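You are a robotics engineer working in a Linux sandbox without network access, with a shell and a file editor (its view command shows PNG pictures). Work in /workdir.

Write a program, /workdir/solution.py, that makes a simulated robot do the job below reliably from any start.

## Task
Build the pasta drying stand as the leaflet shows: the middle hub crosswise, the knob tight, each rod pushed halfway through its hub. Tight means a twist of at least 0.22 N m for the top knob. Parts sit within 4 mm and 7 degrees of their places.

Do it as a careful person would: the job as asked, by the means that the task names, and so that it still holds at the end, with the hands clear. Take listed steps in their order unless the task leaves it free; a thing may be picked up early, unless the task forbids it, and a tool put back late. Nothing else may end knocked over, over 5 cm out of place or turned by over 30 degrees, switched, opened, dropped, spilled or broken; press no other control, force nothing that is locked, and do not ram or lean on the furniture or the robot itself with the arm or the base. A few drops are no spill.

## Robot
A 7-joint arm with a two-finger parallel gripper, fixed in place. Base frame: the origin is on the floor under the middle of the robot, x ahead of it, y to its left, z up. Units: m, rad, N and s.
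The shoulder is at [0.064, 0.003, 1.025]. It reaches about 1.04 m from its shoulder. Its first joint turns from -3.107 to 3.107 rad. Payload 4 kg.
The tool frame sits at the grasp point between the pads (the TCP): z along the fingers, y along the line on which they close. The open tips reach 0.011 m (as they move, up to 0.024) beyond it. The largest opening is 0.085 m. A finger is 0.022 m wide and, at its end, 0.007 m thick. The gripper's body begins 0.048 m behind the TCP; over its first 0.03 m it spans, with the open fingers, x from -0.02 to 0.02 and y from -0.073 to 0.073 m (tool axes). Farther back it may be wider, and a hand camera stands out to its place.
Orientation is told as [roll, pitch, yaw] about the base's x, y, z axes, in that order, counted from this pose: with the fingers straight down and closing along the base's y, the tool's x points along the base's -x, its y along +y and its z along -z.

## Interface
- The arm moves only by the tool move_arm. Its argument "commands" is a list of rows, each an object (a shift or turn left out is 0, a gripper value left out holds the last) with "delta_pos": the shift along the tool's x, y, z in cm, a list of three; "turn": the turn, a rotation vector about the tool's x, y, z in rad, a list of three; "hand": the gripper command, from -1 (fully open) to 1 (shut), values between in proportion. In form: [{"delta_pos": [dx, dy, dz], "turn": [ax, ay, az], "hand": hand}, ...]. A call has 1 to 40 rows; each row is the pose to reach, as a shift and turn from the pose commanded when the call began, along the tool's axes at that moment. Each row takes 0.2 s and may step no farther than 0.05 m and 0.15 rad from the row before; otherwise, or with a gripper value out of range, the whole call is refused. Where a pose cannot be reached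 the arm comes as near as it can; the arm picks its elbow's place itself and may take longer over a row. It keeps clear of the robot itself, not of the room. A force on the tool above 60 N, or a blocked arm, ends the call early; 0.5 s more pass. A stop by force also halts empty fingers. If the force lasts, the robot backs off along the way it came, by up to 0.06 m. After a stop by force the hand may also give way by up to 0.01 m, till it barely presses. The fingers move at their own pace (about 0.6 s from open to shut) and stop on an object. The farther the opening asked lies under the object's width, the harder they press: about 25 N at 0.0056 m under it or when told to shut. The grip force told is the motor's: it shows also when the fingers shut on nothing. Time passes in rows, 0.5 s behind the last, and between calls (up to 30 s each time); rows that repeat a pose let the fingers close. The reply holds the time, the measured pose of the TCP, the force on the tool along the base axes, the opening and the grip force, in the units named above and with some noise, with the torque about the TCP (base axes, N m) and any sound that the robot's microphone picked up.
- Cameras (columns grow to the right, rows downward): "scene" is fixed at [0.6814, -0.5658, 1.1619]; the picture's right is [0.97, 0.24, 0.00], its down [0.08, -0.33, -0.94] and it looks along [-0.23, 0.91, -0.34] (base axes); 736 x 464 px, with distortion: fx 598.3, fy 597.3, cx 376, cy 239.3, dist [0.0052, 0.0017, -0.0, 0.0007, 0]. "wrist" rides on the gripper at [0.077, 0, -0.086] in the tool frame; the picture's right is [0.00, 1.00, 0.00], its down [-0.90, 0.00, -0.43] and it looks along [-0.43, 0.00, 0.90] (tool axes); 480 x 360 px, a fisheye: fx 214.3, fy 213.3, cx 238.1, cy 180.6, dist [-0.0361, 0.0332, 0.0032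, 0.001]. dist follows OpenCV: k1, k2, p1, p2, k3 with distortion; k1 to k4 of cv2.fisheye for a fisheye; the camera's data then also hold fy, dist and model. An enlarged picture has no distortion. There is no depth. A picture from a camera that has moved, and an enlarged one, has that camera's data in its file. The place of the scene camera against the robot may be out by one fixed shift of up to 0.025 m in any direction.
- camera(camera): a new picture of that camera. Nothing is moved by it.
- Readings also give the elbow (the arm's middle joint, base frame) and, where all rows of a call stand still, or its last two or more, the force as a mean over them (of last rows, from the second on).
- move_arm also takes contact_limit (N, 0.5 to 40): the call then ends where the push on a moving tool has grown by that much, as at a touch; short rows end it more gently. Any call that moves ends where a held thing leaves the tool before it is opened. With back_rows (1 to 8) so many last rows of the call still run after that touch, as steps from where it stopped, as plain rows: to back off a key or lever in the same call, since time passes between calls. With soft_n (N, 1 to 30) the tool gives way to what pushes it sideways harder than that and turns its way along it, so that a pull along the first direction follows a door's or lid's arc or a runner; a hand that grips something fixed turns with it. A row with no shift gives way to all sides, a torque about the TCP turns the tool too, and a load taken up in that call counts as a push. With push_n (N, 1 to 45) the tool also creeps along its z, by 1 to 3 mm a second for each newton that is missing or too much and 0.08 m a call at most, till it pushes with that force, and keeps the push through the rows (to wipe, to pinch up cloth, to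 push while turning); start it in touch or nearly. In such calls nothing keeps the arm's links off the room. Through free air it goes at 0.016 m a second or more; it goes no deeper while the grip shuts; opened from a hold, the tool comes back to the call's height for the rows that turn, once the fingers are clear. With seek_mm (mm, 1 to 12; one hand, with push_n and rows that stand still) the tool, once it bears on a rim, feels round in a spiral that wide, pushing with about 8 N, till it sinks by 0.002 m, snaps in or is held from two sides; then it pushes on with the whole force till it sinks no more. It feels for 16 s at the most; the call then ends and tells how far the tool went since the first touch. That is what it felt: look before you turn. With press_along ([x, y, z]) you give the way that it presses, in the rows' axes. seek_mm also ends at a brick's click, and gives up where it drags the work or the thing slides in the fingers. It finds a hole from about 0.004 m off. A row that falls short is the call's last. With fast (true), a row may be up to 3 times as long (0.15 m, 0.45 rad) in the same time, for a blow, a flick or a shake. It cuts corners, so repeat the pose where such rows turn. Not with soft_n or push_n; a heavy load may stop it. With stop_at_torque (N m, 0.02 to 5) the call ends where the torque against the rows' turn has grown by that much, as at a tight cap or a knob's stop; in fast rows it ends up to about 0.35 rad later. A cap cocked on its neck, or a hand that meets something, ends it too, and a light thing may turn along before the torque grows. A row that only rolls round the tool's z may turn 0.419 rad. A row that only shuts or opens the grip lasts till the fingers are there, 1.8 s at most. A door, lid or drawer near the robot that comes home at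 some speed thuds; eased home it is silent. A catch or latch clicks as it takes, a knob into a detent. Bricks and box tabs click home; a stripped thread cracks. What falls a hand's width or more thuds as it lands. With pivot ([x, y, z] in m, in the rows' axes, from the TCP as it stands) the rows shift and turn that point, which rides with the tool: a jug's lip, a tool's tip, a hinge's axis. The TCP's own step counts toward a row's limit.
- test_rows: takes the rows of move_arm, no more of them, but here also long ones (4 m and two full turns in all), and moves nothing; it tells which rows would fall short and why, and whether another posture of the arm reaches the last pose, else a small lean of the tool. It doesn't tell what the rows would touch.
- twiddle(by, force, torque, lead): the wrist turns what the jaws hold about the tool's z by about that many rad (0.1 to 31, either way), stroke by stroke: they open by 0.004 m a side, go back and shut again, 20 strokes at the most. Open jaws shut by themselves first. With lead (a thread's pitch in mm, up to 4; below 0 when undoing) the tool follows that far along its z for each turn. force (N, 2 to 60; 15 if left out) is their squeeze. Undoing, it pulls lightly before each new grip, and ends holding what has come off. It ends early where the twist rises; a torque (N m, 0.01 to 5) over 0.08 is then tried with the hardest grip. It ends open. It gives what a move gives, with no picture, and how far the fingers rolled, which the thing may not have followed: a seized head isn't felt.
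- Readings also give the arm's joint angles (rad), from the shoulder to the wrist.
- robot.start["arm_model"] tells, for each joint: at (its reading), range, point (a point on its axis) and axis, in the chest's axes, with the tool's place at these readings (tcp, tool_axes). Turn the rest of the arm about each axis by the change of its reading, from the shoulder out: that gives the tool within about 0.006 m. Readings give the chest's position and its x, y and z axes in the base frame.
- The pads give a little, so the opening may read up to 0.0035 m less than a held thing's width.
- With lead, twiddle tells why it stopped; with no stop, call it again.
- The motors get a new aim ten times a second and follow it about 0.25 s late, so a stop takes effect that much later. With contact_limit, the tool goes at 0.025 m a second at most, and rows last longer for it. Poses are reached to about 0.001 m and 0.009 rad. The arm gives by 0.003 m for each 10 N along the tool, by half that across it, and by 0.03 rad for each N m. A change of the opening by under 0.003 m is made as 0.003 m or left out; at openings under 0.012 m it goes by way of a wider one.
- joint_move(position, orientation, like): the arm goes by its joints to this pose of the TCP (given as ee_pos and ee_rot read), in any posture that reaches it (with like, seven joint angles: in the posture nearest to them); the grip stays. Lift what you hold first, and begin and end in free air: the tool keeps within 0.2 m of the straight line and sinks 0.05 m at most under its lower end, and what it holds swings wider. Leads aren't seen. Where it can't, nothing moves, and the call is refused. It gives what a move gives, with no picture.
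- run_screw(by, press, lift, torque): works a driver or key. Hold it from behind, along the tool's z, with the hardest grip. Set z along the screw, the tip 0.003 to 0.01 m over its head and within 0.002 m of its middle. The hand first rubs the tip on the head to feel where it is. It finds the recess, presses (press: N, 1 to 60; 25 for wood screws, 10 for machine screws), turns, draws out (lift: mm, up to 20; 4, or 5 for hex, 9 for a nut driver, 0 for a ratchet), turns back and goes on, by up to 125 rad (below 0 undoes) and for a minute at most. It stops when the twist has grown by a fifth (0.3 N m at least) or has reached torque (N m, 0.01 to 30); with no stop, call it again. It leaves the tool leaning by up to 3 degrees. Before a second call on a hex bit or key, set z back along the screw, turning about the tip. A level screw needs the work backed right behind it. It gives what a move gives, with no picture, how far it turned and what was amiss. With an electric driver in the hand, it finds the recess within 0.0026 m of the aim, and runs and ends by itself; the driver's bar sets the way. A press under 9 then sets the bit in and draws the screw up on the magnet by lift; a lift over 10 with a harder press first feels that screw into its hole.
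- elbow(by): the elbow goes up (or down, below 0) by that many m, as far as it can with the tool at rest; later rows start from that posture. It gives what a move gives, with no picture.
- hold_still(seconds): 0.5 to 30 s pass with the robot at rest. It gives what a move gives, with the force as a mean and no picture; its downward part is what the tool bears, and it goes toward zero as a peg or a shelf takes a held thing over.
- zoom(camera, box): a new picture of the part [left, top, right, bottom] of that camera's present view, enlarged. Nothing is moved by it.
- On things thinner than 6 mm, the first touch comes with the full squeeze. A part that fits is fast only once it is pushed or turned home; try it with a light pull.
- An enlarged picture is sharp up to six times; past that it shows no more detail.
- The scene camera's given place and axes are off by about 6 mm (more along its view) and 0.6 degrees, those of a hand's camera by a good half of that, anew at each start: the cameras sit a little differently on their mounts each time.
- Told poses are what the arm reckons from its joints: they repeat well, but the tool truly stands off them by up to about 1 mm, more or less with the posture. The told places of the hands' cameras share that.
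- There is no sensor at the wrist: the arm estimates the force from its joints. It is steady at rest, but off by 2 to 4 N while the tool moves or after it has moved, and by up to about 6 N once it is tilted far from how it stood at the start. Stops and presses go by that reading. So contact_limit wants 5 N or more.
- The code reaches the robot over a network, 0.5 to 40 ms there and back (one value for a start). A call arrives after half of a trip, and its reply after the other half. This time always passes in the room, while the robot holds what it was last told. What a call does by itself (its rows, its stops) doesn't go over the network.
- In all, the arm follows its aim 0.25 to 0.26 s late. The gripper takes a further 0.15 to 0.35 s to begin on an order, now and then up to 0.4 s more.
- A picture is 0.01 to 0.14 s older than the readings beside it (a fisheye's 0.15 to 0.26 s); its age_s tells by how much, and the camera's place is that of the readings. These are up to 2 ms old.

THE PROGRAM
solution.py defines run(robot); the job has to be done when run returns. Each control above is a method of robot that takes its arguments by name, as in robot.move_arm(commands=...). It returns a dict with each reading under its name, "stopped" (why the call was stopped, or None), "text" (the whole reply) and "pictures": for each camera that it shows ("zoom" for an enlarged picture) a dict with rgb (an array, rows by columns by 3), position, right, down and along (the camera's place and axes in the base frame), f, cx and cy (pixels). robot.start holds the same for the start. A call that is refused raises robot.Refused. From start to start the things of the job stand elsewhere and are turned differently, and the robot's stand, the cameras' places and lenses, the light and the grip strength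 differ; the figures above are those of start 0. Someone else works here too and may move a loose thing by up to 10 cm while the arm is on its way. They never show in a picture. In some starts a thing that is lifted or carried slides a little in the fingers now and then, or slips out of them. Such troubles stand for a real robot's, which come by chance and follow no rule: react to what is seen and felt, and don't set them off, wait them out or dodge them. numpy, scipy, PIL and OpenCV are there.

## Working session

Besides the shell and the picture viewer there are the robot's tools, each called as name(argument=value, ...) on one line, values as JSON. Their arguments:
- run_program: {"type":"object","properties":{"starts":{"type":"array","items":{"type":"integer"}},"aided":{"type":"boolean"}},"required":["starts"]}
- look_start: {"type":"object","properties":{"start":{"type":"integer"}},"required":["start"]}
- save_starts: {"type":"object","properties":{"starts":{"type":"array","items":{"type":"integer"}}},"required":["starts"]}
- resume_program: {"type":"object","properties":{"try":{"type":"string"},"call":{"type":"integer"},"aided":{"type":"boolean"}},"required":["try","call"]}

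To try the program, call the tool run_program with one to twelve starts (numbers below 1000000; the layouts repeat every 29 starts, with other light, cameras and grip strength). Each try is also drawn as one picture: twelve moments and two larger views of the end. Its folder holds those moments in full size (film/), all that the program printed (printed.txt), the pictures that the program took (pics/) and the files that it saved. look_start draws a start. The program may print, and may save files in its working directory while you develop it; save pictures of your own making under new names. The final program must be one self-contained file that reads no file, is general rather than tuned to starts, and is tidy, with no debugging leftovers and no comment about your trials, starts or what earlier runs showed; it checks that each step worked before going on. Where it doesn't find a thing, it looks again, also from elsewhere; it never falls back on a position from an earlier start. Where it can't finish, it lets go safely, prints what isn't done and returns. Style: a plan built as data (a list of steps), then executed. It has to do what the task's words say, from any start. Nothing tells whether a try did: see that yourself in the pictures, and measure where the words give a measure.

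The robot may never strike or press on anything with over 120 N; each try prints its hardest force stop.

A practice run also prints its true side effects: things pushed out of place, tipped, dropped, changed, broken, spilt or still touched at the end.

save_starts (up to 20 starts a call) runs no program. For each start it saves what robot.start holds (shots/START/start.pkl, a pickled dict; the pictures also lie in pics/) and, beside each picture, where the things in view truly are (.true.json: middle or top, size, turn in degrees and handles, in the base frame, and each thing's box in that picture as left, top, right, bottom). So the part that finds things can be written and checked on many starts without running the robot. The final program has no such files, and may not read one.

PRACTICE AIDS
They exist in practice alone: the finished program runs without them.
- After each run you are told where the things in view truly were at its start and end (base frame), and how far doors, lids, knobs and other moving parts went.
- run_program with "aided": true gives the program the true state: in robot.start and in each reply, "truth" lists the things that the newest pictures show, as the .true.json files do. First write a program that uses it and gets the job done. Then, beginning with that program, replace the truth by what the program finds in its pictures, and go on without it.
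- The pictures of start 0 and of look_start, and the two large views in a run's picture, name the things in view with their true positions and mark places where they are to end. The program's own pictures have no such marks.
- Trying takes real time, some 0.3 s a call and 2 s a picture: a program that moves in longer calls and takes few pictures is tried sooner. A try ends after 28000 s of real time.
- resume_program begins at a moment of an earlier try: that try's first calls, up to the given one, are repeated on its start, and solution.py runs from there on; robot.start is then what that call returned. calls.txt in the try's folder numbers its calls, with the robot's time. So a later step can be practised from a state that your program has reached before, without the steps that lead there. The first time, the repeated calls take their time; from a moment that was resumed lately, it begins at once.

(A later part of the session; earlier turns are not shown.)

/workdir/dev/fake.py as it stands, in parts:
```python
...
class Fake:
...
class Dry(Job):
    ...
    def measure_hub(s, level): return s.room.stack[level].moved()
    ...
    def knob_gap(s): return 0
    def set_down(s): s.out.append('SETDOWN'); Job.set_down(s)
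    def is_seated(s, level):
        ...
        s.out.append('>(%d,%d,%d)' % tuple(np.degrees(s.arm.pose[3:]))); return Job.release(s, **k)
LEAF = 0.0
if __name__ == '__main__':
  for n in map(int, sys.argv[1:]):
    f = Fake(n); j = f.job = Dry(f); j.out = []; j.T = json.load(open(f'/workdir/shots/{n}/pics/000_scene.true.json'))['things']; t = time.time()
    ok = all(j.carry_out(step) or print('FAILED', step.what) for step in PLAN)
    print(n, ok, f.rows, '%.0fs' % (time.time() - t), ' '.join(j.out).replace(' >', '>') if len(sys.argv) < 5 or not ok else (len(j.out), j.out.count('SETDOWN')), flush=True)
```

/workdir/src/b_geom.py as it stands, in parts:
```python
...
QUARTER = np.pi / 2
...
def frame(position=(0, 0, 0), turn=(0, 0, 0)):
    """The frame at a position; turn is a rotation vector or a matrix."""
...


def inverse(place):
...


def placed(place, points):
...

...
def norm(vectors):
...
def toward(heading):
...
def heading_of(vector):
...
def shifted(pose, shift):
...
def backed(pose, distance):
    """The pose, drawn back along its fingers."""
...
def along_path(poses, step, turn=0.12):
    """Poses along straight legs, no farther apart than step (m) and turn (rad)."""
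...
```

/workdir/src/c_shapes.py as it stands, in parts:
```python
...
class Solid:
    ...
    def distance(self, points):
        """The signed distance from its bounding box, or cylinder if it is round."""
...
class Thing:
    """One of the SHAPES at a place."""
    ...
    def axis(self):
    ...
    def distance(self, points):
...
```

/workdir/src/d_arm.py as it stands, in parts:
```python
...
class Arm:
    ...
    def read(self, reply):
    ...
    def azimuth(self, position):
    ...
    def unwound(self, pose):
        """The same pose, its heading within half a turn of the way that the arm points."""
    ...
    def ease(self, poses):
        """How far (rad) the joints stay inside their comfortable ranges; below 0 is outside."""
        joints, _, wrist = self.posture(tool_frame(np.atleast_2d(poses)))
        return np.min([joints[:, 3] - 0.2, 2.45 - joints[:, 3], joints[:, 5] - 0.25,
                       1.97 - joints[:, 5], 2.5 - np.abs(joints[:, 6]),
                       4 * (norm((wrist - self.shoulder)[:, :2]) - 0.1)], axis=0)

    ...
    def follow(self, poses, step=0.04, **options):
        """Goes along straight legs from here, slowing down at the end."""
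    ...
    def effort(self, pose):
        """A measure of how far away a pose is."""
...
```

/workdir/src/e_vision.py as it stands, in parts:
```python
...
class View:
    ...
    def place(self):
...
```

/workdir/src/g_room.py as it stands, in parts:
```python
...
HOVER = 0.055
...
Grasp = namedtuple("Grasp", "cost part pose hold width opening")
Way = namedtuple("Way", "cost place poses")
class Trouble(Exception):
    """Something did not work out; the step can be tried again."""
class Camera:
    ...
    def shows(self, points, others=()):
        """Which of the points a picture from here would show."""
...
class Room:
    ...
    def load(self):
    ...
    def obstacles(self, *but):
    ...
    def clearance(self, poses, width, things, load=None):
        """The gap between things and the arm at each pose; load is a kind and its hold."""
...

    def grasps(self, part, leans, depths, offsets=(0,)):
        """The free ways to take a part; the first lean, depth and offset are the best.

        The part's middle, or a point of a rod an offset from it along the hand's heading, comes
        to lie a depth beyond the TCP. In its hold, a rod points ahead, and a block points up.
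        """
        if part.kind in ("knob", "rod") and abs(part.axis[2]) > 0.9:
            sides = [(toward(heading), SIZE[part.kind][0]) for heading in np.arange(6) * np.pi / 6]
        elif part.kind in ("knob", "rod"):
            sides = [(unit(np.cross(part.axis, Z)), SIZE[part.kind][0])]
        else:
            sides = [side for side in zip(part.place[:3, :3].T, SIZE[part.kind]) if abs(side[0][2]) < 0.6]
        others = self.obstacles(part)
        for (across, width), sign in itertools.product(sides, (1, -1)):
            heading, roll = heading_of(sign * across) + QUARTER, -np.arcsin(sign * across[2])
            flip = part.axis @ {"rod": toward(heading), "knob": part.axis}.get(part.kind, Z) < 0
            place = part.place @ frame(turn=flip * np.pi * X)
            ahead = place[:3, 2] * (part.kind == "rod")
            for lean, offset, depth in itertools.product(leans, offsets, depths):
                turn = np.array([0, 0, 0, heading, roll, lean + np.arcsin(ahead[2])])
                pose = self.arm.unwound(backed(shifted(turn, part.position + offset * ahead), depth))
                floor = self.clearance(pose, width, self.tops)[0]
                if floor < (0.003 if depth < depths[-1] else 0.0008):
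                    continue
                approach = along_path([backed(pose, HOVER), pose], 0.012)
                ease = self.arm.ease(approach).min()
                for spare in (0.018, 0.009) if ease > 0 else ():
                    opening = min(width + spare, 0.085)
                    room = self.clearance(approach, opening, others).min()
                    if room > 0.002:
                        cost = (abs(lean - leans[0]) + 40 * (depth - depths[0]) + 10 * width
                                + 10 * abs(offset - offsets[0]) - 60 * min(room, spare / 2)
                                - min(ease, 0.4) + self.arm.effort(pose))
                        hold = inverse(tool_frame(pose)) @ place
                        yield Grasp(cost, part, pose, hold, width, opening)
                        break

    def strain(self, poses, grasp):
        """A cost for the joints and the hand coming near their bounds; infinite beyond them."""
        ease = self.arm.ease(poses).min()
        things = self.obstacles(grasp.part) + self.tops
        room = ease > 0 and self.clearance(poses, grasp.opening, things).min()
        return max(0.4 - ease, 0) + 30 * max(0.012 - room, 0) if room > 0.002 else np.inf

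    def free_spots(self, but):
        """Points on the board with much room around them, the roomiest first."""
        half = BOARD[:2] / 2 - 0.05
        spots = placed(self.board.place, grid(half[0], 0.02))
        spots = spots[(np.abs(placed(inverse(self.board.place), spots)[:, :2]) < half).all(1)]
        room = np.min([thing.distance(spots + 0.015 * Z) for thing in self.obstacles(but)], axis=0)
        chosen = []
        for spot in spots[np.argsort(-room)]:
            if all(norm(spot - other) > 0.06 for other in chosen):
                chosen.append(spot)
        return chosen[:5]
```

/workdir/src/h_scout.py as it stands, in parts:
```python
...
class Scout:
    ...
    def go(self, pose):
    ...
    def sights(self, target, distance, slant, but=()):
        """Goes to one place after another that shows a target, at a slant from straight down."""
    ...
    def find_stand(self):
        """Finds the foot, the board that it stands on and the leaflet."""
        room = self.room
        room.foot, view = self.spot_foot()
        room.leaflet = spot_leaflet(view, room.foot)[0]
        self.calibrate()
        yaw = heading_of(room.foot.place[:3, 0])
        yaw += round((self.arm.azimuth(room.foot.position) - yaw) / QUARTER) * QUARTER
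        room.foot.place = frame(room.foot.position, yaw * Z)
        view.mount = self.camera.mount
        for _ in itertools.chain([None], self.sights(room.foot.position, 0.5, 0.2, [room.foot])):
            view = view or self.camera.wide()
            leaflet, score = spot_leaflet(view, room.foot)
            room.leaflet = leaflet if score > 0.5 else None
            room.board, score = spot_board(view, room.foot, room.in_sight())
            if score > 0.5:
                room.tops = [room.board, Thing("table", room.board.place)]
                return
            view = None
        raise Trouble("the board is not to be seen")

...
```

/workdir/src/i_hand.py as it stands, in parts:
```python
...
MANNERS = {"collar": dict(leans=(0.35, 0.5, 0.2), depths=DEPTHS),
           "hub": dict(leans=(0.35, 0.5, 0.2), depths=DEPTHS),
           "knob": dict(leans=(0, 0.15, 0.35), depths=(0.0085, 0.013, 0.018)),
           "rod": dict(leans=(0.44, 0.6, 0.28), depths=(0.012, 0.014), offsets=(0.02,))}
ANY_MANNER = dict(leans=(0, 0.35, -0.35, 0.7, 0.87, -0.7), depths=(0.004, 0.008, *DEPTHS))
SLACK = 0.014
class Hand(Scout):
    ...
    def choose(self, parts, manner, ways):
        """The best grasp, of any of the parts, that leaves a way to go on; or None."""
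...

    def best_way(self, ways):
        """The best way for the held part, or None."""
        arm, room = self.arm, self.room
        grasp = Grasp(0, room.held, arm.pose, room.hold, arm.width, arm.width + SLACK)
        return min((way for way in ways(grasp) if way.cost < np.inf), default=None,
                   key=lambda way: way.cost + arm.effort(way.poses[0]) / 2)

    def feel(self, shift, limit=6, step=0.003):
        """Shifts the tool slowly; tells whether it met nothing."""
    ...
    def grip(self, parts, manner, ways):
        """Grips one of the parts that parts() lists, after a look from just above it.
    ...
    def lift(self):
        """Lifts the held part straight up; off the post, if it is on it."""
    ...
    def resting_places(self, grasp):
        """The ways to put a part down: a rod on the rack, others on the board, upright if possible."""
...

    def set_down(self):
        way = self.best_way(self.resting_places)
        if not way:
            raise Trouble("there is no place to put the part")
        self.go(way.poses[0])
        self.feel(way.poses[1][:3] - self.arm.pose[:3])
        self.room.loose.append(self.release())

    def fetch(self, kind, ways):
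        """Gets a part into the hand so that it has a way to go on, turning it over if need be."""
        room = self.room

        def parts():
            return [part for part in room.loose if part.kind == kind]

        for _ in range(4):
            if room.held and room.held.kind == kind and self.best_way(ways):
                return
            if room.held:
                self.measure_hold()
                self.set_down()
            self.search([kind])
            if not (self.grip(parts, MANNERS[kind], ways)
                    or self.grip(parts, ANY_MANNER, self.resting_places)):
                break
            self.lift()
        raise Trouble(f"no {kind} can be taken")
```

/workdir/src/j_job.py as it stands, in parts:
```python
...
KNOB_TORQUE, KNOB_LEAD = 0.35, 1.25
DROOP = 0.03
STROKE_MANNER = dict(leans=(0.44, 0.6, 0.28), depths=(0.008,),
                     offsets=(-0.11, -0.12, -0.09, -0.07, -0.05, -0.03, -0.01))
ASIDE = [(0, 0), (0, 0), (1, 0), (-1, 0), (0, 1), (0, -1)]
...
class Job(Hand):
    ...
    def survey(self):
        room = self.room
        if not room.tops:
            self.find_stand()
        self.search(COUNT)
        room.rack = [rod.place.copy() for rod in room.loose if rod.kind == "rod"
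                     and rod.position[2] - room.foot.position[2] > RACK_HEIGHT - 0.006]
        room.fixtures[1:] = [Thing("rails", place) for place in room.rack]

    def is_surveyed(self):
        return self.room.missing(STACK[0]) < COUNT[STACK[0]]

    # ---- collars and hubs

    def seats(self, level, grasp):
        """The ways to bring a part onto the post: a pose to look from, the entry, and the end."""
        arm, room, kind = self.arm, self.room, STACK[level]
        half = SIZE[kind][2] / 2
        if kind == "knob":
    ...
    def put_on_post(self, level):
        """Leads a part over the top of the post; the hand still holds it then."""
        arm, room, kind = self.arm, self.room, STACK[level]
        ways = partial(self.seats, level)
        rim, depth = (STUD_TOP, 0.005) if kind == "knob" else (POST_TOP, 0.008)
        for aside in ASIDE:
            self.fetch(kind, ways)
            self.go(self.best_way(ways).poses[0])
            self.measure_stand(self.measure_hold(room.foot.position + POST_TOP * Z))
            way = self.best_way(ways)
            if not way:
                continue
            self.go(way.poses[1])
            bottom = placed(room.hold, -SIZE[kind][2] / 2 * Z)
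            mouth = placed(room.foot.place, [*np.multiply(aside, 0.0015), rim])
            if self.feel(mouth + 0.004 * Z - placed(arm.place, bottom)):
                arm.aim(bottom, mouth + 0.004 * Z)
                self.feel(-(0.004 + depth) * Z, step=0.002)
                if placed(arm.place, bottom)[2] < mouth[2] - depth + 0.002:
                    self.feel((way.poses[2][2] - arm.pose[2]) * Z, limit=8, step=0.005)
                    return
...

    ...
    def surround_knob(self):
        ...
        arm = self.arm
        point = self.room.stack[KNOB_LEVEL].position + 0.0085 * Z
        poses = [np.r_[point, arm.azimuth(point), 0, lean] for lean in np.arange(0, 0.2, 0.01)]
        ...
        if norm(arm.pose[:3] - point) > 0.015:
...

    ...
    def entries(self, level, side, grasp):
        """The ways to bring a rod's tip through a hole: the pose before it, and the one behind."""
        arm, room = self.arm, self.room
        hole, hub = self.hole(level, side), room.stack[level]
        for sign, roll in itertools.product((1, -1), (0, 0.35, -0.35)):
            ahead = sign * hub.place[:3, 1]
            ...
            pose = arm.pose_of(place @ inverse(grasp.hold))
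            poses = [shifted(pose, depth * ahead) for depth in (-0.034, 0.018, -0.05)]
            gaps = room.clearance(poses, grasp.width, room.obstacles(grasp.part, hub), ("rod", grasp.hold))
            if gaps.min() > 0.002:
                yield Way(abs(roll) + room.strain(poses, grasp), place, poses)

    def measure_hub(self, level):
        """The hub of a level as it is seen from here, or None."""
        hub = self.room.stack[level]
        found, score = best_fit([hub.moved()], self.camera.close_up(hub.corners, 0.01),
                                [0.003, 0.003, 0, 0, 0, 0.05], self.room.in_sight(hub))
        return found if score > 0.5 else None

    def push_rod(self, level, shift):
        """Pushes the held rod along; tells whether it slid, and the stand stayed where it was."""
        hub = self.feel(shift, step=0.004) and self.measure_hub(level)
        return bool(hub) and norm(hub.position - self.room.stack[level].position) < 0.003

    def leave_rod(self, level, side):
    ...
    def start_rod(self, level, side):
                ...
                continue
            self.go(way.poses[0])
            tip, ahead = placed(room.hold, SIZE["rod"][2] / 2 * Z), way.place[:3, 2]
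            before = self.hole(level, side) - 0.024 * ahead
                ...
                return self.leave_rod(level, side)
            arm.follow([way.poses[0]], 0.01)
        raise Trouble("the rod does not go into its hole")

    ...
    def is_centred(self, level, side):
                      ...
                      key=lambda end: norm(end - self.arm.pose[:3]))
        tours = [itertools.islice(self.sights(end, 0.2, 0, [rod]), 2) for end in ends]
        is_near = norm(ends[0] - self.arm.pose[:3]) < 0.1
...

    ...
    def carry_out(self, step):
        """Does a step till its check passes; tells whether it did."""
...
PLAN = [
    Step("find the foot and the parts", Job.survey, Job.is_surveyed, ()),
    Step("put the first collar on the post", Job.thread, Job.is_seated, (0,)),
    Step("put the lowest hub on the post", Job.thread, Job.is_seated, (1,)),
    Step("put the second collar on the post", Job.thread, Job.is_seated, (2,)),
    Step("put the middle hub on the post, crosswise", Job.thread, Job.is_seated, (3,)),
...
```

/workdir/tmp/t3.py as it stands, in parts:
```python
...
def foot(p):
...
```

```bash
cd /workdir && python3 - <<'E'
s=open('dev/fake.py').read()
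s=s.replace("LEAF = 0.0\n","LEAF = 0.0\nPLAN = [p._replace(check=getattr(Dry, p.check.__name__)) for p in PLAN]\n")
open('dev/fake.py','w').write(s)
E
export OMP_NUM_THREADS=1 OPENBLAS_NUM_THREADS=1 && (timeout 500 python3 dev/fake.py 0 13 > tmp/f1.txt 2>&1 & timeout 500 python3 dev/fake.py 27 8 > tmp/f2.txt 2>&1; wait); cat tmp/f1.txt tmp/f2.txt | cut -c1-900
```

```text
see that the first rod of the lowest hub is still centred: no rod can be taken
see that the first rod of the lowest hub is still centred: no rod can be taken
see that the first rod of the lowest hub is still centred: no rod can be taken
see that the first rod of the lowest hub is still centred: no rod can be taken
see that the first rod of the lowest hub is still centred: no rod can be taken
see that the first rod of the lowest hub is still centred: no rod can be taken
see that the first rod of the lowest hub is still centred: no rod can be taken
FAILED see that the first rod of the lowest hub is still centred
0 False 1413 13s c[-34,20,w26,d12]>(-43,0,20) h[-46,20,w40,d16]>(46,0,20) c[-14,20,w26,d12]>(-44,0,20) h[-18,20,w66,d12]>(45,0,20) c[117,20,w26,d12]>(46,0,20) h[140,20,w40,d16]>(45,0,20) k[29,0,w38,d13]>(24,0,0) r[45,16,w10,d20]>(136,0,16) r[135,17,w10,d112]>(136,0,16) r[45,16,w10,d21]>(136,0,16) r[136,26,w10,d114]>(136,0,25) r[45,16,w10,d20]>(45,0,16) r[45,17,w10,d112]>(45,0,16) r[45,16,w10,d20]>(45,0,16) r[45,17,w10,d112]>(45,0,16) r[45,-20,w10,d12]>(135,-20,-20) r[136,17,w10,d93]>(135,0,16) r[45,-20,w10,d24]>(135,0,-20) r[135,17,w10,d53]>(135,0,16)
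put the top hub on the post: no hub can be taken
put the top hub on the post: no hub can be taken
put the top hub on the post: no hub can be taken
put the top hub on the post: no hub can be taken
put the top hub on the post: no hub can be taken
put the top hub on the post: no hub can be taken
put the top hub on the post: no hub can be taken
put the top hub on the post: no hub can be taken
FAILED put the top hub on the post
13 False 1666 21s c[43,20,w26,d12]>(54,0,20) h[113,20,w40,d16]>(53,0,20) c[125,20,w26,d12]>(54,0,20) h[50,20,w66,d12]>(54,0,20) c[46,11,w26,d12]>(53,0,11) h[73,20,w66,d12] SETDOWN>(90,0,20) h[89,20,w66,d8] SETDOWN>(90,0,20) h[90,20,w66,d8] SETDOWN>(89,0,20) h[89,20,w66,d8] SETDOWN>(90,0,20) h[90,20,w66,d8] SETDOWN>(89,0,20) h[90,20,w66,d8] SETDOWN>(90,0,20) h[90,20,w66,d8] SETDOWN>(90,0,20) h[90,20,w66,d8] SETDOWN>(90,0,20) h[90,20,w66,d8] SETDOWN>(89,0,20) h[90,20,w66,d8] SETDOWN>(90,0,20) h[90,20,w66,d8] SETDOWN>(90,0,20) h[90,20,w66,d8] SETDOWN>(90,0,20) h[90,20,w66,d8] SETDOWN>(89,0,20) h[89,20,w66,d8] SETDOWN>(90,0,20) h[90,20,w66,d8] SETDOWN>(90,0,20) h[90,20,w66,d8] SETDOWN>(90,0,20) h[90,20,w66,d8] SETDOWN>(90,0,20) h[90,20,w66,d8] SETDOWN>(90,0,20) h[90,20,w66,d8] SETDOWN>(90,0,20) h[90,20,w66,d8] SETDOWN>(90,0,20) h[90,20,w66,d8] SETDOWN>(90,0,20) h[90,20,w66,d8] SETDOWN>(90,0,
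see that the first rod of the lowest hub is still centred: no rod can be taken
see that the first rod of the lowest hub is still centred: no rod can be taken
see that the first rod of the lowest hub is still centred: no rod can be taken
see that the first rod of the lowest hub is still centred: no rod can be taken
see that the first rod of the lowest hub is still centred: no rod can be taken
see that the first rod of the lowest hub is still centred: no rod can be taken
see that the first rod of the lowest hub is still centred: no rod can be taken
FAILED see that the first rod of the lowest hub is still centred
27 False 1428 21s c[34,20,w26,d12]>(39,0,20) h[-4,20,w66,d12]>(-50,0,20) c[6,20,w26,d12]>(39,0,20) h[50,20,w66,d12]>(40,0,20) c[-18,20,w26,d12]>(39,0,20) h[76,20,w66,d12]>(129,0,20) k[120,0,w38,d13]>(116,0,0) r[45,16,w10,d20]>(130,0,16) r[129,17,w10,d112]>(129,0,16) r[44,16,w10,d21]>(130,0,16) r[130,17,w10,d112]>(130,0,16) r[45,16,w10,d20]>(40,0,16) r[40,17,w10,d33]>(40,0,16) r[39,17,w10,d93]>(40,0,16) r[44,16,w10,d20]>(40,0,16) r[40,17,w10,d53]>(40,0,16) r[40,17,w10,d112]>(40,0,16) r[45,16,w10,d20]>(129,0,16) r[129,17,w10,d112]>(129,0,16) r[45,16,w10,d20]>(129,0,16) r[129,17,w10,d112]>(129,0,16)
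put the third collar on the post: no collar can be taken
put the third collar on the post: no collar can be taken
put the third collar on the post: no collar can be taken
put the third collar on the post: no collar can be taken
put the third collar on the post: no collar can be taken
put the third collar on the post: no collar can be taken
put the third collar on the post: no collar can be taken
put the third collar on the post: no collar can be taken
FAILED put the third collar on the post
8 False 308 4s c[-31,20,w26,d12]>(-28,0,20) h[2,20,w66,d12]>(-28,0,20) c[-40,11,w26,d12]>(-28,0,11) h[-45,20,w40,d16]>(-28,0,20)
```

```bash
cd /workdir && python3 - <<'E'
def sub(path, old, new, n=1):
    s=open(path).read(); assert s.count(old)==n,(path,old,s.count(old)); open(path,'w').write(s.replace(old,new))
G='src/g_room.py'; J='src/j_job.py'
sub(G,'''                        cost = (abs(lean - leans[0]) + 40 * (depth - depths[0]) + 10 * width
                                + 10 * abs(offset - offsets[0]) - 60 * min(room, spare / 2)
                                - min(ease, 0.4) + self.arm.effort(pose))''','''                        cost = (2 * abs(lean - leans[0]) + 40 * abs(depth - depths[0]) + 15 * width
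                                + 10 * abs(offset - offsets[0]) - 60 * min(room, spare / 2)
                                + 2 * max(0.2 - ease, 0) + self.arm.effort(pose) + later)''')
sub(G,'''        others = self.obstacles(part)
''','''        others = self.obstacles(part)
        later = 30 * norm(part.position - self.foot.position) * (part.kind == "rod")
''')
sub(G,'''        to lie a depth beyond the TCP. In its hold, a rod points ahead, and a block points up.
''','''        to lie a depth beyond the TCP. In its hold, a rod points ahead, and a block points up.
        Rods near the foot cost less, as the rods in the stand will soon hang over them.
''')
sub(G,'return max(0.4 - ease, 0) + 30','return 2 * max(0.2 - ease, 0) + 30')
sub(J,'''"""The ways to bring a rod's tip through a hole: the pose before it, and the one behind."""''','''"""The ways to bring a rod through a hole: a pose to look from, the entry, and the end."""''')
sub(J,'''            poses = [shifted(pose, depth * ahead) for depth in (-0.034, 0.018, -0.05)]
''','''            poses = [shifted(pose, depth * ahead + rise * Z)
                     for depth, rise in ((-0.046, 0.075), (-0.036, 0), (0.018, 0))]
''')
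sub(J,'''            self.go(way.poses[0])
            tip, ahead''','''            self.go(way.poses[1])
            tip, ahead''')
sub(J,'''            arm.follow([way.poses[0]], 0.01)
        raise Trouble("the rod does''','''            arm.follow([way.poses[1]], 0.01)
        raise Trouble("the rod does''')
sub(J,'''        hub = self.feel(shift, step=0.004) and self.measure_hub(level)
        return bool(hub) and norm(hub.position - self.room.stack[level].position) < 0.003
''','''        hub = self.room.stack[level]
        if not self.feel(shift, step=0.004):
            return False
        if self.camera.shows(hub.corners).sum() < 4:
            return True
        found = self.measure_hub(level)
        return bool(found) and norm(found.position - hub.position) < 0.003
''')
sub(J,'self.sights(end, 0.2, 0, [rod])','self.sights(end, 0.2, 0.35, [rod])')
E
cat > tmp/d1.py <<'E'
import sys; sys.argv=['x']
exec(open('/workdir/dev/fake.py').read())
def mk(n,upto):
    f = Fake(n); j = f.job = Dry(f); j.out = []; j.T = json.load(open(f'/workdir/shots/{n}/pics/000_scene.true.json'))['things']
    for st in PLAN[:upto]: j.carry_out(st)
    return j
j=mk(13,6); r=j.room; part=[p for p in r.loose if p.kind=='hub'][0]
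for g in r.grasps(part,**MANNERS['hub']):
    print(np.degrees(g.pose[3:]),g.width,round(g.cost,2),[(round(w.cost,2),j.arm.ease(w.poses),r.clearance(w.poses,g.opening,r.obstacles(part))*1000) for w in j.seats(5,g)])
j=mk(8,1); r=j.room; part=[p for p in r.loose if abs(p.axis[2])<.5 and p.kind=='collar'][0]
print(part.place*1000, placed(inverse(r.board.place),part.position)*1000, r.leaflet.distance(part.corners).min(), [t for t in j.T if t['name']=='collar'])
E
python3 tmp/d1.py | cut -c1-420
```

```text
[73.    0.   20.05] 0.066 1.4 [(inf, array([-0.2 , -0.2 ,  0.22]), array([59.51, 43.58, 33.1 ])), (inf, array([-0.2 , -0.2 ,  0.03]), array([59.51, 43.58, 33.1 ]))]
[73.    0.   20.05] 0.066 1.55 [(inf, array([-0.2, -0.2,  0.2]), array([62.1 , 45.58, 34.9 ])), (inf, array([-0.2 , -0.2 , -0.01]), array([62.1 , 45.58, 34.9 ]))]
[73.    0.   20.05] 0.066 1.7 [(inf, array([-0.2 , -0.2 ,  0.18]), array([64.83, 47.81, 34.9 ])), (inf, array([-0.2 , -0.2 , -0.07]), array([64.83, 47.81, 34.9 ]))]
[73.    0.   20.05] 0.066 1.86 [(inf, array([-0.2 , -0.2 ,  0.16]), array([67.67, 50.25, 35.13])), (inf, array([-0.2, -0.2, -0.2]), array([67.67, 50.25, 35.13]))]
[73.    0.   28.65] 0.066 1.69 [(inf, array([-0.2 , -0.15,  0.22]), array([60.53, 43.03, 32.49])), (inf, array([-0.2 , -0.2 , -0.05]), array([60.53, 43.03, 32.49]))]
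[73.    0.   28.65] 0.066 1.84 [(inf, array([-0.2, -0.2,  0.2]), array([63.35, 44.94, 34.13])), (inf, array([-0.2 , -0.2 , -0.14]), array([63.35, 44.94, 34.13]))]
[73.    0.   28.65] 0.066 2.0 [(inf, array([-0.2 , -0.2 ,  0.19]), array([66.28, 47.1 , 34.9 ])), (inf, array([-0.2, -0.2, -0.2]), array([66.28, 47.1 , 34.9 ]))]
[73.    0.   28.65] 0.066 2.15 [(inf, array([-0.2 , -0.2 ,  0.17]), array([69.31, 49.46, 35.06])), (inf, array([-0.2, -0.2, -0.2]), array([69.31, 49.46, 35.06]))]
[[ 882.95   -0.    469.47  361.  ]
 [ 469.47    0.   -882.95  593.  ]
 [   0.   1000.      0.    753.  ]
 [   0.      0.      0.   1000.  ]] [-234.52  189.62    1.  ] 0.01176730934830951 [{'name': 'collar', 'centre': [0.285, 0.534, 0.77], 'size': [0.026, 0.026, 0.036], 'yaw': -32.0, 'tilt': 0, 'foot_top_z': [0.752, 0.788], 'box': [208, 324, 236, 358]}, {'name': 'collar', 'centre': [0.317, 0.339, 0.77], 'size': [0.026, 0.026, 0.036], 'yaw': 139.0, 'tilt': 0, 'foot_top_z': [0.752, 0.788], 'box': [338, 288, 360, 318]}, {'n
```

```bash
cd /workdir && cat > tmp/d2.py <<'E'
exec(open('/workdir/tmp/d1.py').read().split("j=mk(13")[0])
def table(j,part,heads,leans,depths,w,offs=(0,)):
    r=j.room
    for h in heads:
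      for l in leans:
        out=[]
        for d in depths:
          for o in offs:
            pose=j.arm.unwound(backed(np.r_[part.position+o*toward(h),h,0,l],d)); ap=along_path([backed(pose,HOVER),pose],.012)
            out.append('e%.2f f%.1f r%.1f'%(j.arm.ease(ap).min(),1000*r.clearance(pose,w,r.tops)[0],1000*r.clearance(ap,w+.009,r.obstacles(part)).min()))
        print(int(np.degrees(h)),l,' | '.join(out))
j=mk(13,6); r=j.room; part=[p for p in r.loose if p.kind=='hub'][0]; h=heading_of(part.place[:3,0]); print(part.position)
table(j,part,[h,h+np.pi],[.2,.35],[.012,.016],.04)
j=mk(8,1); r=j.room; part=[p for p in r.loose if abs(p.axis[2])<.5 and p.kind=='collar'][0]; h=heading_of(part.axis)
table(j,part,[h,h+np.pi],[-.35,-.25,-.15,0,.2,.35,.5],[.016,.020],.026,[0,.008,-.008])
table(j,part,[h+QUARTER,h-QUARTER],[0,.35,.7],[.016,.020],.036)
E
python3 tmp/d2.py | cut -c1-420
```

```text
[0.24 0.8  0.77]
163 0.2 e-0.20 f1.9 r72.1 | e-0.20 f5.8 r73.2
163 0.35 e-0.20 f1.1 r58.1 | e-0.20 f4.8 r58.8
343 0.2 e-0.20 f1.9 r87.8 | e-0.20 f5.8 r90.1
343 0.35 e-0.20 f1.1 r103.3 | e-0.20 f4.8 r105.3
-62 -0.35 e0.56 f2.5 r-13.1 | e0.56 f2.5 r-12.0 | e0.57 f2.5 r-13.9 | e0.57 f6.2 r-12.2 | e0.56 f6.2 r-13.7 | e0.57 f6.2 r-12.9
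-62 -0.25 e0.58 f3.1 r-12.2 | e0.60 f3.1 r-12.4 | e0.57 f3.1 r-13.8 | e0.58 f7.0 r-12.0 | e0.60 f7.0 r-14.0 | e0.57 f7.0 r-12.1
-62 -0.15 e0.46 f3.8 r-13.0 | e0.47 f3.8 r-11.1 | e0.44 f3.8 r-12.4 | e0.46 f7.8 r-11.2 | e0.47 f7.8 r-13.3 | e0.44 f7.8 r-12.9
-62 0 e0.32 f4.9 r-7.6 | e0.33 f4.9 r-13.1 | e0.31 f4.9 r0.0 | e0.32 f8.9 r-7.6 | e0.33 f8.9 r-11.4 | e0.31 f8.9 r0.0
-62 0.2 e0.21 f3.4 r9.3 | e0.22 f3.4 r1.6 | e0.16 f3.4 r17.1 | e0.21 f7.4 r9.3 | e0.22 f7.4 r1.5 | e0.14 f7.4 r17.2
-62 0.35 e-0.20 f2.5 r18.7 | e-0.20 f2.5 r11.3 | e-0.20 f2.5 r26.3 | e-0.20 f6.2 r20.1 | e-0.20 f6.2 r12.9 | e-0.20 f6.2 r27.4
-62 0.5 e-0.20 f1.7 r18.7 | e-0.20 f1.7 r11.4 | e-0.20 f1.7 r26.3 | e-0.20 f5.2 r20.7 | e-0.20 f5.2 r13.5 | e-0.20 f5.2 r28.2
117 -0.35 e-0.20 f2.5 r18.7 | e-0.20 f2.5 r24.0 | e-0.20 f2.5 r11.3 | e-0.20 f6.2 r20.1 | e-0.20 f6.2 r26.0 | e-0.20 f6.2 r12.9
117 -0.25 e0.05 f3.1 r13.1 | e-0.15 f3.1 r21.0 | e0.14 f3.1 r5.4 | e0.02 f7.0 r13.4 | e-0.20 f7.0 r21.3 | e0.13 f7.0 r5.5
117 -0.15 e0.36 f3.8 r5.4 | e0.31 f3.8 r13.3 | e0.41 f3.8 r-2.5 | e0.35 f7.8 r5.3 | e0.30 f7.8 r13.2 | e0.40 f7.8 r-2.6
117 0 e0.63 f4.9 r-7.6 | e0.60 f4.9 r0.0 | e0.66 f4.9 r-13.1 | e0.63 f8.9 r-7.6 | e0.60 f8.9 r0.0 | e0.66 f8.9 r-11.4
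117 0.2 e0.68 f3.4 r-12.6 | e0.69 f3.4 r-13.4 | e0.67 f3.4 r-13.2 | e0.68 f7.4 r-11.7 | e0.69 f7.4 r-12.4 | e0.67 f7.4 r-13.7
117 0.35 e0.56 f2.5 r-13.1 | e0.57 f2.5 r-13.9 | e0.56 f2.5 r-12.0 | e0.57 f6.2 r-12.2 | e0.57 f6.2 r-12.9 | e0.56 f6.2 r-13.7
117 0.5 e0.51 f1.7 r-12.3 | e0.51 f1.7 r-14.0 | e0.51 f1.7 r-11.9 | e0.52 f5.2 r-12.1 | e0.52 f5.2 r-12.1 | e0.51 f5.2 r-13.9
28 0 e0.63 f5.9 r-21.7 | e0.63 f9.9 r-20.3
28 0.35 e0.36 f3.3 r-6.8 | e0.37 f7.1 r-3.8
28 0.7 e0.26 f1.5 r-3.0 | e0.26 f4.6 r-3.1
-152 0 e-0.03 f5.9 r-9.8 | e-0.03 f9.9 r-9.7
-152 0.35 e-0.20 f3.3 r-35.8 | e-0.20 f7.1 r-35.4
-152 0.7 e-0.24 f1.5 r-49.3 | e-0.24 f4.6 r-49.6
```

```bash
cd /workdir && python3 - <<'E'
def sub(path, old, new, n=1):
    s=open(path).read(); assert s.count(old)==n,(path,old,s.count(old)); open(path,'w').write(s.replace(old,new))
G='src/g_room.py'; I='src/i_hand.py'
sub(I,'leans=(0, 0.35, -0.35, 0.7, 0.87, -0.7)','leans=(0, 0.18, -0.18, 0.35, -0.35, 0.7, 0.87, -0.7)')
sub(I,'''    def best_way(self, ways):
        """The best way for the held part, or None."""
        arm, room = self.arm, self.room
        grasp = Grasp(0, room.held, arm.pose, room.hold, arm.width, arm.width + SLACK)
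        return min((way for way in ways(grasp) if way.cost < np.inf), default=None,
                   key=lambda way: way.cost + arm.effort(way.poses[0]) / 2)
''','''    def open_ways(self, ways):
        """The ways that the held part can go, the best first."""
        arm, room = self.arm, self.room
        grasp = Grasp(0, room.held, arm.pose, room.hold, arm.width, arm.width + SLACK)
        return sorted((way for way in ways(grasp) if way.cost < np.inf),
                      key=lambda way: way.cost + arm.effort(way.poses[0]) / 2)

    def best_way(self, ways):
        return next(iter(self.open_ways(ways)), None)
''')
sub(I,'''    def set_down(self):
        way = self.best_way(self.resting_places)
        if not way:
            raise Trouble("there is no place to put the part")
''','''    def set_down(self, is_handy=bool):
        """Puts the held part down, if possible at a place where is_handy(part) holds."""
        ways = self.open_ways(self.resting_places)
        if not ways:
            raise Trouble("there is no place to put the part")
        way = next((way for way in ways[:40] if is_handy(Thing(self.room.held.kind, way.place))), ways[0])
''')
sub(I,'''                self.set_down()
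            self.search''','''                self.set_down(lambda part: self.choose([part], MANNERS[kind], ways))
            self.search''')
sub(G,'''        """Points on the board with much room around them, the roomiest first."""''','''        """Points on the board in easy reach and with room around them."""''')
sub(G,'''        chosen = []
        for spot in spots[np.argsort(-room)]:''','''        far = norm((spots - self.arm.shoulder)[:, :2])
        chosen = []
        for spot in spots[np.argsort(0.2 * np.abs(far - 0.48) - np.minimum(room, 0.09))]:''')
E
export OMP_NUM_THREADS=1 OPENBLAS_NUM_THREADS=1 && (timeout 550 python3 dev/fake.py 0 13 > tmp/f1.txt 2>&1 & timeout 550 python3 dev/fake.py 27 8 > tmp/f2.txt 2>&1; wait); cat tmp/f1.txt tmp/f2.txt | uniq | cut -c1-700
```

```text
0 True 1455 16s c[117,20,w26,d12]>(136,0,20) h[134,20,w40,d16]>(46,0,20) c[-34,20,w26,d12]>(-43,0,20) h[-40,20,w40,d16]>(-44,0,20) c[-14,20,w26,d12]>(-43,0,20) h[-18,20,w66,d12]>(-43,0,20) k[-30,0,w38,d13]>(-35,0,0) r[45,16,w10,d20]>(136,0,16) r[136,26,w10,d114]>(136,0,25) r[45,25,w10,d19]>(136,0,25) r[136,17,w10,d112]>(136,0,16) r[45,25,w10,d18]>(45,0,25) r[46,17,w10,d112]>(46,0,16) r[45,16,w10,d21]>(45,0,16) r[46,17,w10,d112]>(46,0,16) r[44,25,w10,d18]>(-43,0,25) r[-43,26,w10,d114]>(-43,0,25) r[45,-20,w10,d12]>(136,-20,-20) r[136,17,w10,d93]>(136,0,16)
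Traceback (most recent call last):
  File "/workdir/dev/fake.py", line 51, in <module>
    ok = all(j.carry_out(step) or print('FAILED', step.what) for step in PLAN)
  File "/workdir/dev/fake.py", line 51, in <genexpr>
    ok = all(j.carry_out(step) or print('FAILED', step.what) for step in PLAN)
             ~~~~~~~~~~~^^^^^^
  File "<string>", line 1587, in carry_out
  File "<string>", line 1378, in thread
  File "<string>", line 1357, in put_on_post
  File "<string>", line 1283, in fetch
TypeError: Dry.set_down() takes 1 positional argument but 2 were given
27 True 1487 11s c[34,20,w26,d12]>(39,0,20) h[84,20,w40,d16]>(39,0,20) c[6,20,w26,d12]>(-50,0,20) h[-13,20,w40,d16]>(-50,0,20) c[-18,20,w26,d12]>(-49,0,20) h[140,20,w40,d16]>(40,0,20) k[30,0,w38,d13]>(27,0,0) r[45,16,w10,d20]>(129,0,16) r[129,26,w10,d114]>(129,0,25) r[45,16,w10,d21]>(129,0,16) r[129,17,w10,d112]>(129,0,16) r[44,16,w10,d21]>(40,0,16) r[40,17,w10,d53]>(39,0,16) r[39,17,w10,d112]>(40,0,16) r[44,16,w10,d20]>(39,0,16) r[39,17,w10,d33]>(39,0,16) r[39,17,w10,d93]>(40,0,16) r[45,16,w10,d20]>(130,0,16) r[130,26,w10,d114]>(130,0,25) r[45,25,w10,d18]>(130,0,25) r[130,26,w10,d114]>(130,0,25)
Traceback (most recent call last):
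  File "/workdir/dev/fake.py", line 51, in <module>
    ok = all(j.carry_out(step) or print('FAILED', step.what) for step in PLAN)
  File "/workdir/dev/fake.py", line 51, in <genexpr>
    ok = all(j.carry_out(step) or print('FAILED', step.what) for step in PLAN)
             ~~~~~~~~~~~^^^^^^
  File "<string>", line 1587, in carry_out
  File "<string>", line 1378, in thread
  File "<string>", line 1357, in put_on_post
  File "<string>", line 1283, in fetch
TypeError: Dry.set_down() takes 1 positional argument but 2 were given
```

```bash
cd /workdir && sed -i "s/def set_down(s): s.out.append('SETDOWN'); Job.set_down(s)/def set_down(s, *a): s.out.append('SETDOWN'); Job.set_down(s, *a)/" dev/fake.py && sed -i 's/depths=(0.0085, 0.013, 0.018)/depths=(0.010, 0.014, 0.018)/' src/i_hand.py && sed -i 's/position + 0.0085 \* Z/position + 0.010 * Z/' src/j_job.py && cat > tmp/d3.py <<'E'
exec(open('/workdir/tmp/d2.py').read().split("j=mk(13")[0])
j=mk(0,8); r=j.room; part=[p for p in r.loose if p.kind=='rod'][0]
table(j,part,[np.pi/4],[.28,.44,.6],[.012,.014],.01,[.02])
for st in PLAN[8:13]: j.carry_out(st)
part=[p for p in r.loose if p.kind=='rod'][0]; print(part.position)
table(j,part,[np.pi/4],[.28,.44,.6],[.012,.014],.01,[.02])
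for g in r.grasps(part,**MANNERS['rod']):
    print(np.degrees(g.pose[3:]),g.width,round(g.cost,2),[(round(w.cost,2),j.arm.ease(w.poses),r.clearance(w.poses,g.opening,r.obstacles(part))*1000) for w in j.entries(5,-1,g)])
E
python3 tmp/d3.py | cut -c1-520
```

```text
Traceback (most recent call last):
  File "/workdir/tmp/d3.py", line 1, in <module>
    exec(open('/workdir/tmp/d2.py').read().split("j=mk(13")[0])
    ~~~~^^^^^^^^^^^^^^^^^^^^^^^^^^^^^^^^^^^^^^^^^^^^^^^^^^^^^^^
  File "<string>", line 1
    exec(open('/workdir/tmp/d1.py').read().split("
                                                 ^
SyntaxError: unterminated string literal (detected at line 1)
```

```bash
cd /workdir && cat > dev/dbg.py <<'E'
import sys; sys.argv=['x']
exec(open('/workdir/dev/fake.py').read())
def mk(n,upto):
    f = Fake(n); j = f.job = Dry(f); j.out = []; j.T = json.load(open(f'/workdir/shots/{n}/pics/000_scene.true.json'))['things']
    for st in PLAN[:upto]: j.carry_out(st)
    return j
def table(j,part,heads,leans,depths,w,offs=(0,)):
    r=j.room
    for h in heads:
      for l in leans:
        out=[]
        for d in depths:
          for o in offs:
            pose=j.arm.unwound(backed(np.r_[part.position+o*toward(h),h,0,l],d)); ap=along_path([backed(pose,HOVER),pose],.012)
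            out.append('e%.2f f%.1f r%.1f'%(j.arm.ease(ap).min(),1000*r.clearance(pose,w,r.tops)[0],1000*r.clearance(ap,w+.009,r.obstacles(part)).min()))
        print(int(np.degrees(h)),l,' | '.join(out))
E
sed -i '1s/.*/exec(open("\/workdir\/dev\/dbg.py").read())/' tmp/d3.py; python3 tmp/d3.py | cut -c1-520
```

```text
45 0.28 e0.21 f4.5 r12.2 | e0.22 f6.5 r13.1
45 0.44 e0.05 f3.8 r11.6 | e0.05 f5.7 r12.4
45 0.6 e0.10 f3.5 r11.1 | e0.11 f5.1 r11.6
[0.61 0.14 0.77]
45 0.28 e0.27 f4.5 r-9.1 | e0.27 f6.5 r-9.1
45 0.44 e0.11 f3.8 r-10.5 | e0.11 f5.7 r-11.1
45 0.6 e0.13 f3.5 r-9.8 | e0.13 f5.1 r-9.8
```

```bash
cd /workdir && python3 - <<'E'
def sub(path, old, new, n=1):
    s=open(path).read(); assert s.count(old)==n,(path,old,s.count(old)); open(path,'w').write(s.replace(old,new))
sub('src/d_arm.py','joints[:, 5] - 0.25,','2 * (joints[:, 5] - 0.18),')
sub('src/h_scout.py','''        yaw = heading_of(room.foot.place[:3, 0])
        yaw += round((self.arm.azimuth(room.foot.position) - yaw) / QUARTER) * QUARTER
        room.foot.place = frame(room.foot.position, yaw * Z)
''','')
sub('src/j_job.py','''        room.fixtures[1:] = [Thing("rails", place) for place in room.rack]
''','''        room.fixtures[1:] = [Thing("rails", place) for place in room.rack]
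        if room.rack:
            self.face_foot(min(room.rack, key=lambda place: norm(place[:3, 3] - room.foot.position)))

    def face_foot(self, slot):
        """Picks the post's face for the lowest hub, so that its rods do not hang over the rack."""
        foot = self.room.foot
        yaw = heading_of(foot.place[:3, 0])
        wanted = heading_of(slot[:3, 2]) + QUARTER
        foot.place = frame(foot.position, (yaw + round((wanted - yaw) / QUARTER) * QUARTER) * Z)
''')
s=open('dev/fake.py').read()
s=s.replace("(len(j.out), j.out.count('SETDOWN'))","(len(j.out), j.out.count('SETDOWN'), [o for o in j.out if o[0]=='r' and ',25,' not in o and ',26,' not in o or o[0]=='>' and ',0,' not in o])")
open('dev/fake.py','w').write(s)
E
export OMP_NUM_THREADS=1 OPENBLAS_NUM_THREADS=1 && (timeout 570 python3 dev/fake.py $(seq 0 2 28) > tmp/f1.txt 2>&1 & timeout 570 python3 dev/fake.py $(seq 1 2 28) > tmp/f2.txt 2>&1; wait); cat tmp/f1.txt tmp/f2.txt | uniq | cut -c1-330
```

```text
0 True 1515 17s (42, 0, ['>(45,20,25)', 'r[46,17,w10,d73]', 'r[45,17,w10,d112]', 'r[45,16,w10,d21]', 'r[46,17,w10,d53]', 'r[45,17,w10,d112]', 'r[136,17,w10,d112]', 'r[45,17,w10,d112]'])
2 True 1499 15s (42, 0, ['r[45,16,w10,d20]', 'r[45,17,w10,d73]', 'r[45,17,w10,d112]', 'r[45,16,w10,d20]', 'r[45,17,w10,d73]', 'r[45,17,w10,d112]', 'r[136,17,w10,d112]', 'r[45,17,w10,d112]'])
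4 True 1420 12s (40, 0, ['r[38,17,w10,d112]', '>(127,-20,25)'])
6 True 1486 17s (42, 0, ['r[46,17,w10,d73]', 'r[46,17,w10,d112]', 'r[45,16,w10,d21]', 'r[46,17,w10,d53]', 'r[46,17,w10,d112]', 'r[137,17,w10,d112]', 'r[47,17,w10,d112]'])
<string>:1351: UserWarning: Gimbal lock detected. Setting third angle to zero since it is not possible to uniquely determine all angles.
put the third collar on the post: no collar can be taken
FAILED put the third collar on the post
8 False 1638 427s c[58,20,w26,d12]>(61,0,20) h[134,20,w40,d16]>(152,0,20) c[139,11,w26,d12]>(152,0,11) h[92,20,w40,d16]>(61,0,20) c[117,-10,w26,d16] SETDOWN>(134,0,-10) c[135,0,w26,d16] SETDOWN>(135,0,0) c[135,0,w26,d16] SETDOWN>(134,0,0) c[134,0,w26,d16] SETDOWN>(135,0,0) c[135,0,w26,d16] SETDOWN>(135,0,0) c[135,0,w26,d16] SETD
10 True 1454 13s (38, 0, ['r[44,16,w10,d20]', 'r[46,17,w10,d112]', 'r[45,16,w10,d21]', 'r[46,17,w10,d112]', 'r[45,16,w10,d20]'])
12 True 1468 15s (40, 0, ['r[45,16,w10,d20]', 'r[48,17,w10,d112]', 'r[45,16,w10,d21]', 'r[48,17,w10,d112]', 'r[138,17,w10,d112]', 'r[45,16,w10,d20]', 'r[137,17,w10,d53]', 'r[138,17,w10,d112]'])
14 True 1452 12s (42, 0, ['r[45,16,w10,d21]', 'r[46,17,w10,d93]', 'r[46,17,w10,d112]', 'r[44,16,w10,d21]', 'r[46,17,w10,d93]', 'r[47,17,w10,d112]', 'r[45,16,w10,d20]', 'r[44,16,w10,d20]', 'r[47,17,w10,d112]'])
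16 True 1449 18s (38, 0, ['r[45,16,w10,d20]', 'r[26,17,w10,d112]', 'r[44,16,w10,d20]', 'r[45,16,w10,d20]'])
18 True 1454 14s (38, 0, ['r[25,17,w10,d112]'])
1 True 1494 14s (42, 0, ['r[44,16,w10,d20]', 'r[53,17,w10,d73]', 'r[53,17,w10,d112]', 'r[44,16,w10,d21]', 'r[54,17,w10,d53]', 'r[54,17,w10,d112]', 'r[45,16,w10,d20]', 'r[144,17,w10,d112]', 'r[54,17,w10,d112]', 'r[54,17,w10,d112]'])
3 True 1514 14s (42, 0, ['r[45,16,w10,d20]', 'r[40,17,w10,d73]', 'r[40,17,w10,d112]', 'r[45,16,w10,d21]', 'r[40,17,w10,d73]', 'r[40,17,w10,d112]', 'r[131,17,w10,d112]', 'r[130,17,w10,d112]', 'r[40,17,w10,d112]'])
5 True 1427 12s (38, 0, ['r[44,16,w10,d20]', 'r[45,16,w10,d20]'])
7 True 1449 12s (38, 0, ['r[45,16,w10,d20]', 'r[23,17,w10,d112]'])
9 True 1503 18s (42, 0, ['r[45,16,w10,d20]', 'r[35,17,w10,d73]', 'r[35,17,w10,d112]', 'r[45,16,w10,d20]', 'r[34,17,w10,d73]', 'r[34,17,w10,d112]', 'r[34,17,w10,d112]'])
11 True 1465 11s (42, 0, ['r[45,16,w10,d20]', 'r[45,17,w10,d73]', 'r[44,17,w10,d112]', 'r[45,16,w10,d21]', 'r[44,17,w10,d93]', 'r[44,17,w10,d112]', 'r[44,17,w10,d112]'])
push the first rod of the middle hub halfway through: the rod cannot be gripped
FAILED push the first rod of the middle hub halfway through
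13 False 863 7s c[47,20,w26,d12]>(53,0,20) h[50,20,w66,d12]>(54,0,20) c[35,20,w26,d12]>(54,0,20) h[113,20,w40,d16]>(54,0,20) c[43,20,w26,d12]>(54,0,20) h[73,20,w66,d12]>(54,0,20) k[60,8,w38,d10]>(61,0,8) r[45,16,w10,d20]>(54,0,16) r[54,17,w10,d112]>(54,0,16) r[45,16,w10,d21]>(54,0,16) r[54,17,w10,d112]>(54,0,16) r[45,25,w10,d18]
15 True 1472 15s (40, 0, ['r[44,16,w10,d20]', 'r[35,17,w10,d93]', 'r[35,17,w10,d112]', 'r[35,17,w10,d112]'])
17 True 1418 15s (38, 0, ['r[51,17,w10,d112]'])
19 True 1460 19s (38, 0, ['r[56,17,w10,d112]', 'r[57,17,w10,d112]'])
21 True 1448 16s (38, 0, ['r[45,16,w10,d20]', 'r[37,17,w10,d112]', 'r[45,16,w10,d21]', 'r[37,17,w10,d112]', 'r[45,16,w10,d20]'])
23 True 1415 17s (38, 0, ['r[44,16,w10,d20]', 'r[50,17,w10,d112]', 'r[45,16,w10,d21]', 'r[50,17,w10,d112]', 'r[-39,17,w10,d93]'])
25 True 1461 15s (42, 0, ['r[45,16,w10,d21]', 'r[58,17,w10,d53]', 'r[57,17,w10,d112]', 'r[44,16,w10,d21]', 'r[58,17,w10,d53]', 'r[57,17,w10,d112]', 'r[57,17,w10,d112]', 'r[57,17,w10,d112]'])
push the first rod of the lowest hub halfway through: the rod cannot be gripped
FAILED push the first rod of the lowest hub halfway through
27 False 670 12s c[72,20,w26,d12]>(39,0,20) h[84,20,w40,d16]>(130,0,20) c[125,20,w26,d12]>(130,0,20) h[140,20,w40,d16]>(39,0,20) c[6,20,w26,d12]>(-50,0,20) h[-13,20,w40,d16]>(-50,0,20) k[-30,0,w38,d10]>(-33,0,0) r[45,16,w10,d20]>(40,-20,16)
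```

```bash
cd /workdir && python3 - <<'E'
def sub(path, old, new, n=1):
    s=open(path).read(); assert s.count(old)==n,(path,old,s.count(old)); open(path,'w').write(s.replace(old,new))
G='src/g_room.py'
sub(G,'def grasps(self, part, leans, depths, offsets=(0,)):','def grasps(self, part, leans, depths, offsets=(0,), rolls=(0,)):')
sub(G,'''            for lean, offset, depth in itertools.product(leans, offsets, depths):
                turn = np.array([0, 0, 0, heading, roll, lean + np.arcsin(ahead[2])])''','''            for lean, offset, depth, roll in itertools.product(leans, offsets, depths, rolls):
                turn = np.array([0, 0, 0, heading, slope + roll, lean + np.arcsin(ahead[2])])''')
sub(G,'heading, roll = heading_of(sign * across)','heading, slope = heading_of(sign * across)')
sub(G,'cost = (2 * abs(lean - leans[0]) + 40','cost = (2 * abs(lean - leans[0]) + 3 * abs(roll) + 40')
sub('src/j_job.py','''depths=(0.008,),
''','''depths=(0.008,), rolls=ROLLS,
''')
sub('src/j_job.py','DROOP = 0.03\n','DROOP = 0.03\nROLLS = (0, 0.35, -0.35)\n')
sub('src/j_job.py','itertools.product((1, -1), (0, 0.35, -0.35))','itertools.product((1, -1), ROLLS)')
sub('src/j_job.py','Way(abs(roll) + room','Way(2 * abs(roll) + room')
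E
cat > tmp/d4.py <<'E'
exec(open("/workdir/dev/dbg.py").read())
j=mk(8,5); r=j.room; part=[p for p in r.loose if p.kind=='collar'][0]
j.grip(lambda:[part],ANY_MANNER,j.resting_places); j.lift(); j.set_down(); print(part.position, placed(inverse(r.board.place),part.position)); h=heading_of(part.axis)
table(j,part,[h,h+np.pi],[.7,.87,-.7],[.02,.024],.026)
for g in r.grasps(part,**ANY_MANNER):
    if abs(g.pose[5])>.6:
        W=list(j.resting_places(g)); print(np.degrees(g.pose[3:]),g.width,round(g.cost,2),len(W),[(int(np.degrees(w.poses[1][3])),int(np.degrees(w.poses[1][5])),round(j.arm.ease(w.poses).min(),2),int(1000*r.clearance(w.poses,g.opening,r.obstacles(part)+r.tops).min())) for w in W if abs(w.place[2,2])>.9][:8])
E
python3 tmp/d4.py | cut -c1-420;  export OMP_NUM_THREADS=1 OPENBLAS_NUM_THREADS=1 && (timeout 200 python3 dev/fake.py 13 > tmp/f1.txt 2>&1 & timeout 200 python3 dev/fake.py 27 > tmp/f2.txt 2>&1; wait); cat tmp/f1.txt tmp/f2.txt | uniq | cut -c1-900
```

```text
[0.29 0.42 0.77] [-0.16  0.02  0.01]
-45 0.7 e-0.02 f4.9 r88.9 | e-0.02 f8.0 r89.2
-45 0.87 e-0.07 f4.0 r76.5 | e-0.06 f6.6 r76.6
-45 -0.7 e0.67 f4.9 r-42.5 | e0.67 f8.0 r-41.3
135 0.7 e-0.01 f4.9 r-42.5 | e-0.00 f8.0 r-41.3
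135 0.87 e-0.15 f4.0 r-62.1 | e-0.15 f6.6 r-60.6
135 -0.7 e0.55 f4.9 r88.9 | e0.54 f8.0 r89.2
[135.     0.   -40.11] 0.026 2.08 60 [(0, 49, np.float64(-0.27), 10), (45, 49, np.float64(-0.55), 10), (90, 49, np.float64(-0.63), 10), (180, 49, np.float64(-0.09), 10), (-89, 49, np.float64(-0.41), 10), (-45, 49, np.float64(-0.06), 10), (0, 49, np.float64(-0.19), 10), (45, 49, np.float64(-0.58), 10)]
[135.     0.   -40.11] 0.026 2.23 62 [(0, 49, np.float64(-0.27), 12), (45, 49, np.float64(-0.55), 12), (90, 49, np.float64(-0.63), 12), (180, 49, np.float64(-0.09), 12), (-90, 49, np.float64(-0.41), 12), (-45, 49, np.float64(-0.06), 12), (0, 49, np.float64(-0.18), 12), (45, 49, np.float64(-0.58), 12)]
13 True 1391 12s c[47,20,w26,d12]>(53,0,20) h[50,20,w66,d12]>(54,0,20) c[35,20,w26,d12]>(54,0,20) h[113,20,w40,d16]>(54,0,20) c[43,20,w26,d12]>(54,0,20) h[73,20,w66,d12]>(54,0,20) k[60,8,w38,d10]>(61,0,8) r[45,16,w10,d20]>(54,0,16) r[54,17,w10,d112]>(54,0,16) r[45,16,w10,d21]>(54,0,16) r[54,17,w10,d112]>(54,0,16) r[45,25,w10,d18]>(144,-20,25) r[144,26,w10,d114]>(144,-20,25) r[45,25,w10,d19]>(144,-20,25) r[144,26,w10,d114]>(144,-20,25) r[45,25,w10,d18]>(54,0,25) r[54,26,w10,d114]>(54,0,25) r[45,25,w10,d18]>(54,0,25) r[54,26,w10,d114]>(53,0,25)
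27 True 1514 20s c[72,20,w26,d12]>(39,0,20) h[84,20,w40,d16]>(130,0,20) c[125,20,w26,d12]>(130,0,20) h[140,20,w40,d16]>(39,0,20) c[6,20,w26,d12]>(-50,0,20) h[-13,20,w40,d16]>(-50,0,20) k[-30,0,w38,d10]>(-33,0,0) r[45,16,w10,d20]>(40,-20,16) r[40,17,w10,d112]>(40,-20,15) r[45,16,w10,d21]>(39,-20,16) r[39,17,w10,d33]>(40,-20,15) r[39,17,w10,d73]>(40,-20,15) r[40,17,w10,d112]>(40,-20,15) r[44,16,w10,d20]>(129,0,16) r[129,26,w10,d114]>(129,0,25) r[45,25,w10,d19]>(130,0,25) r[129,26,w10,d114]>(129,0,25) r[45,25,w10,d18]>(39,0,25) r[39,26,w10,d114]>(39,0,25) r[45,25,w10,d18]>(39,0,25) r[39,17,w10,d112]>(39,0,16)
```

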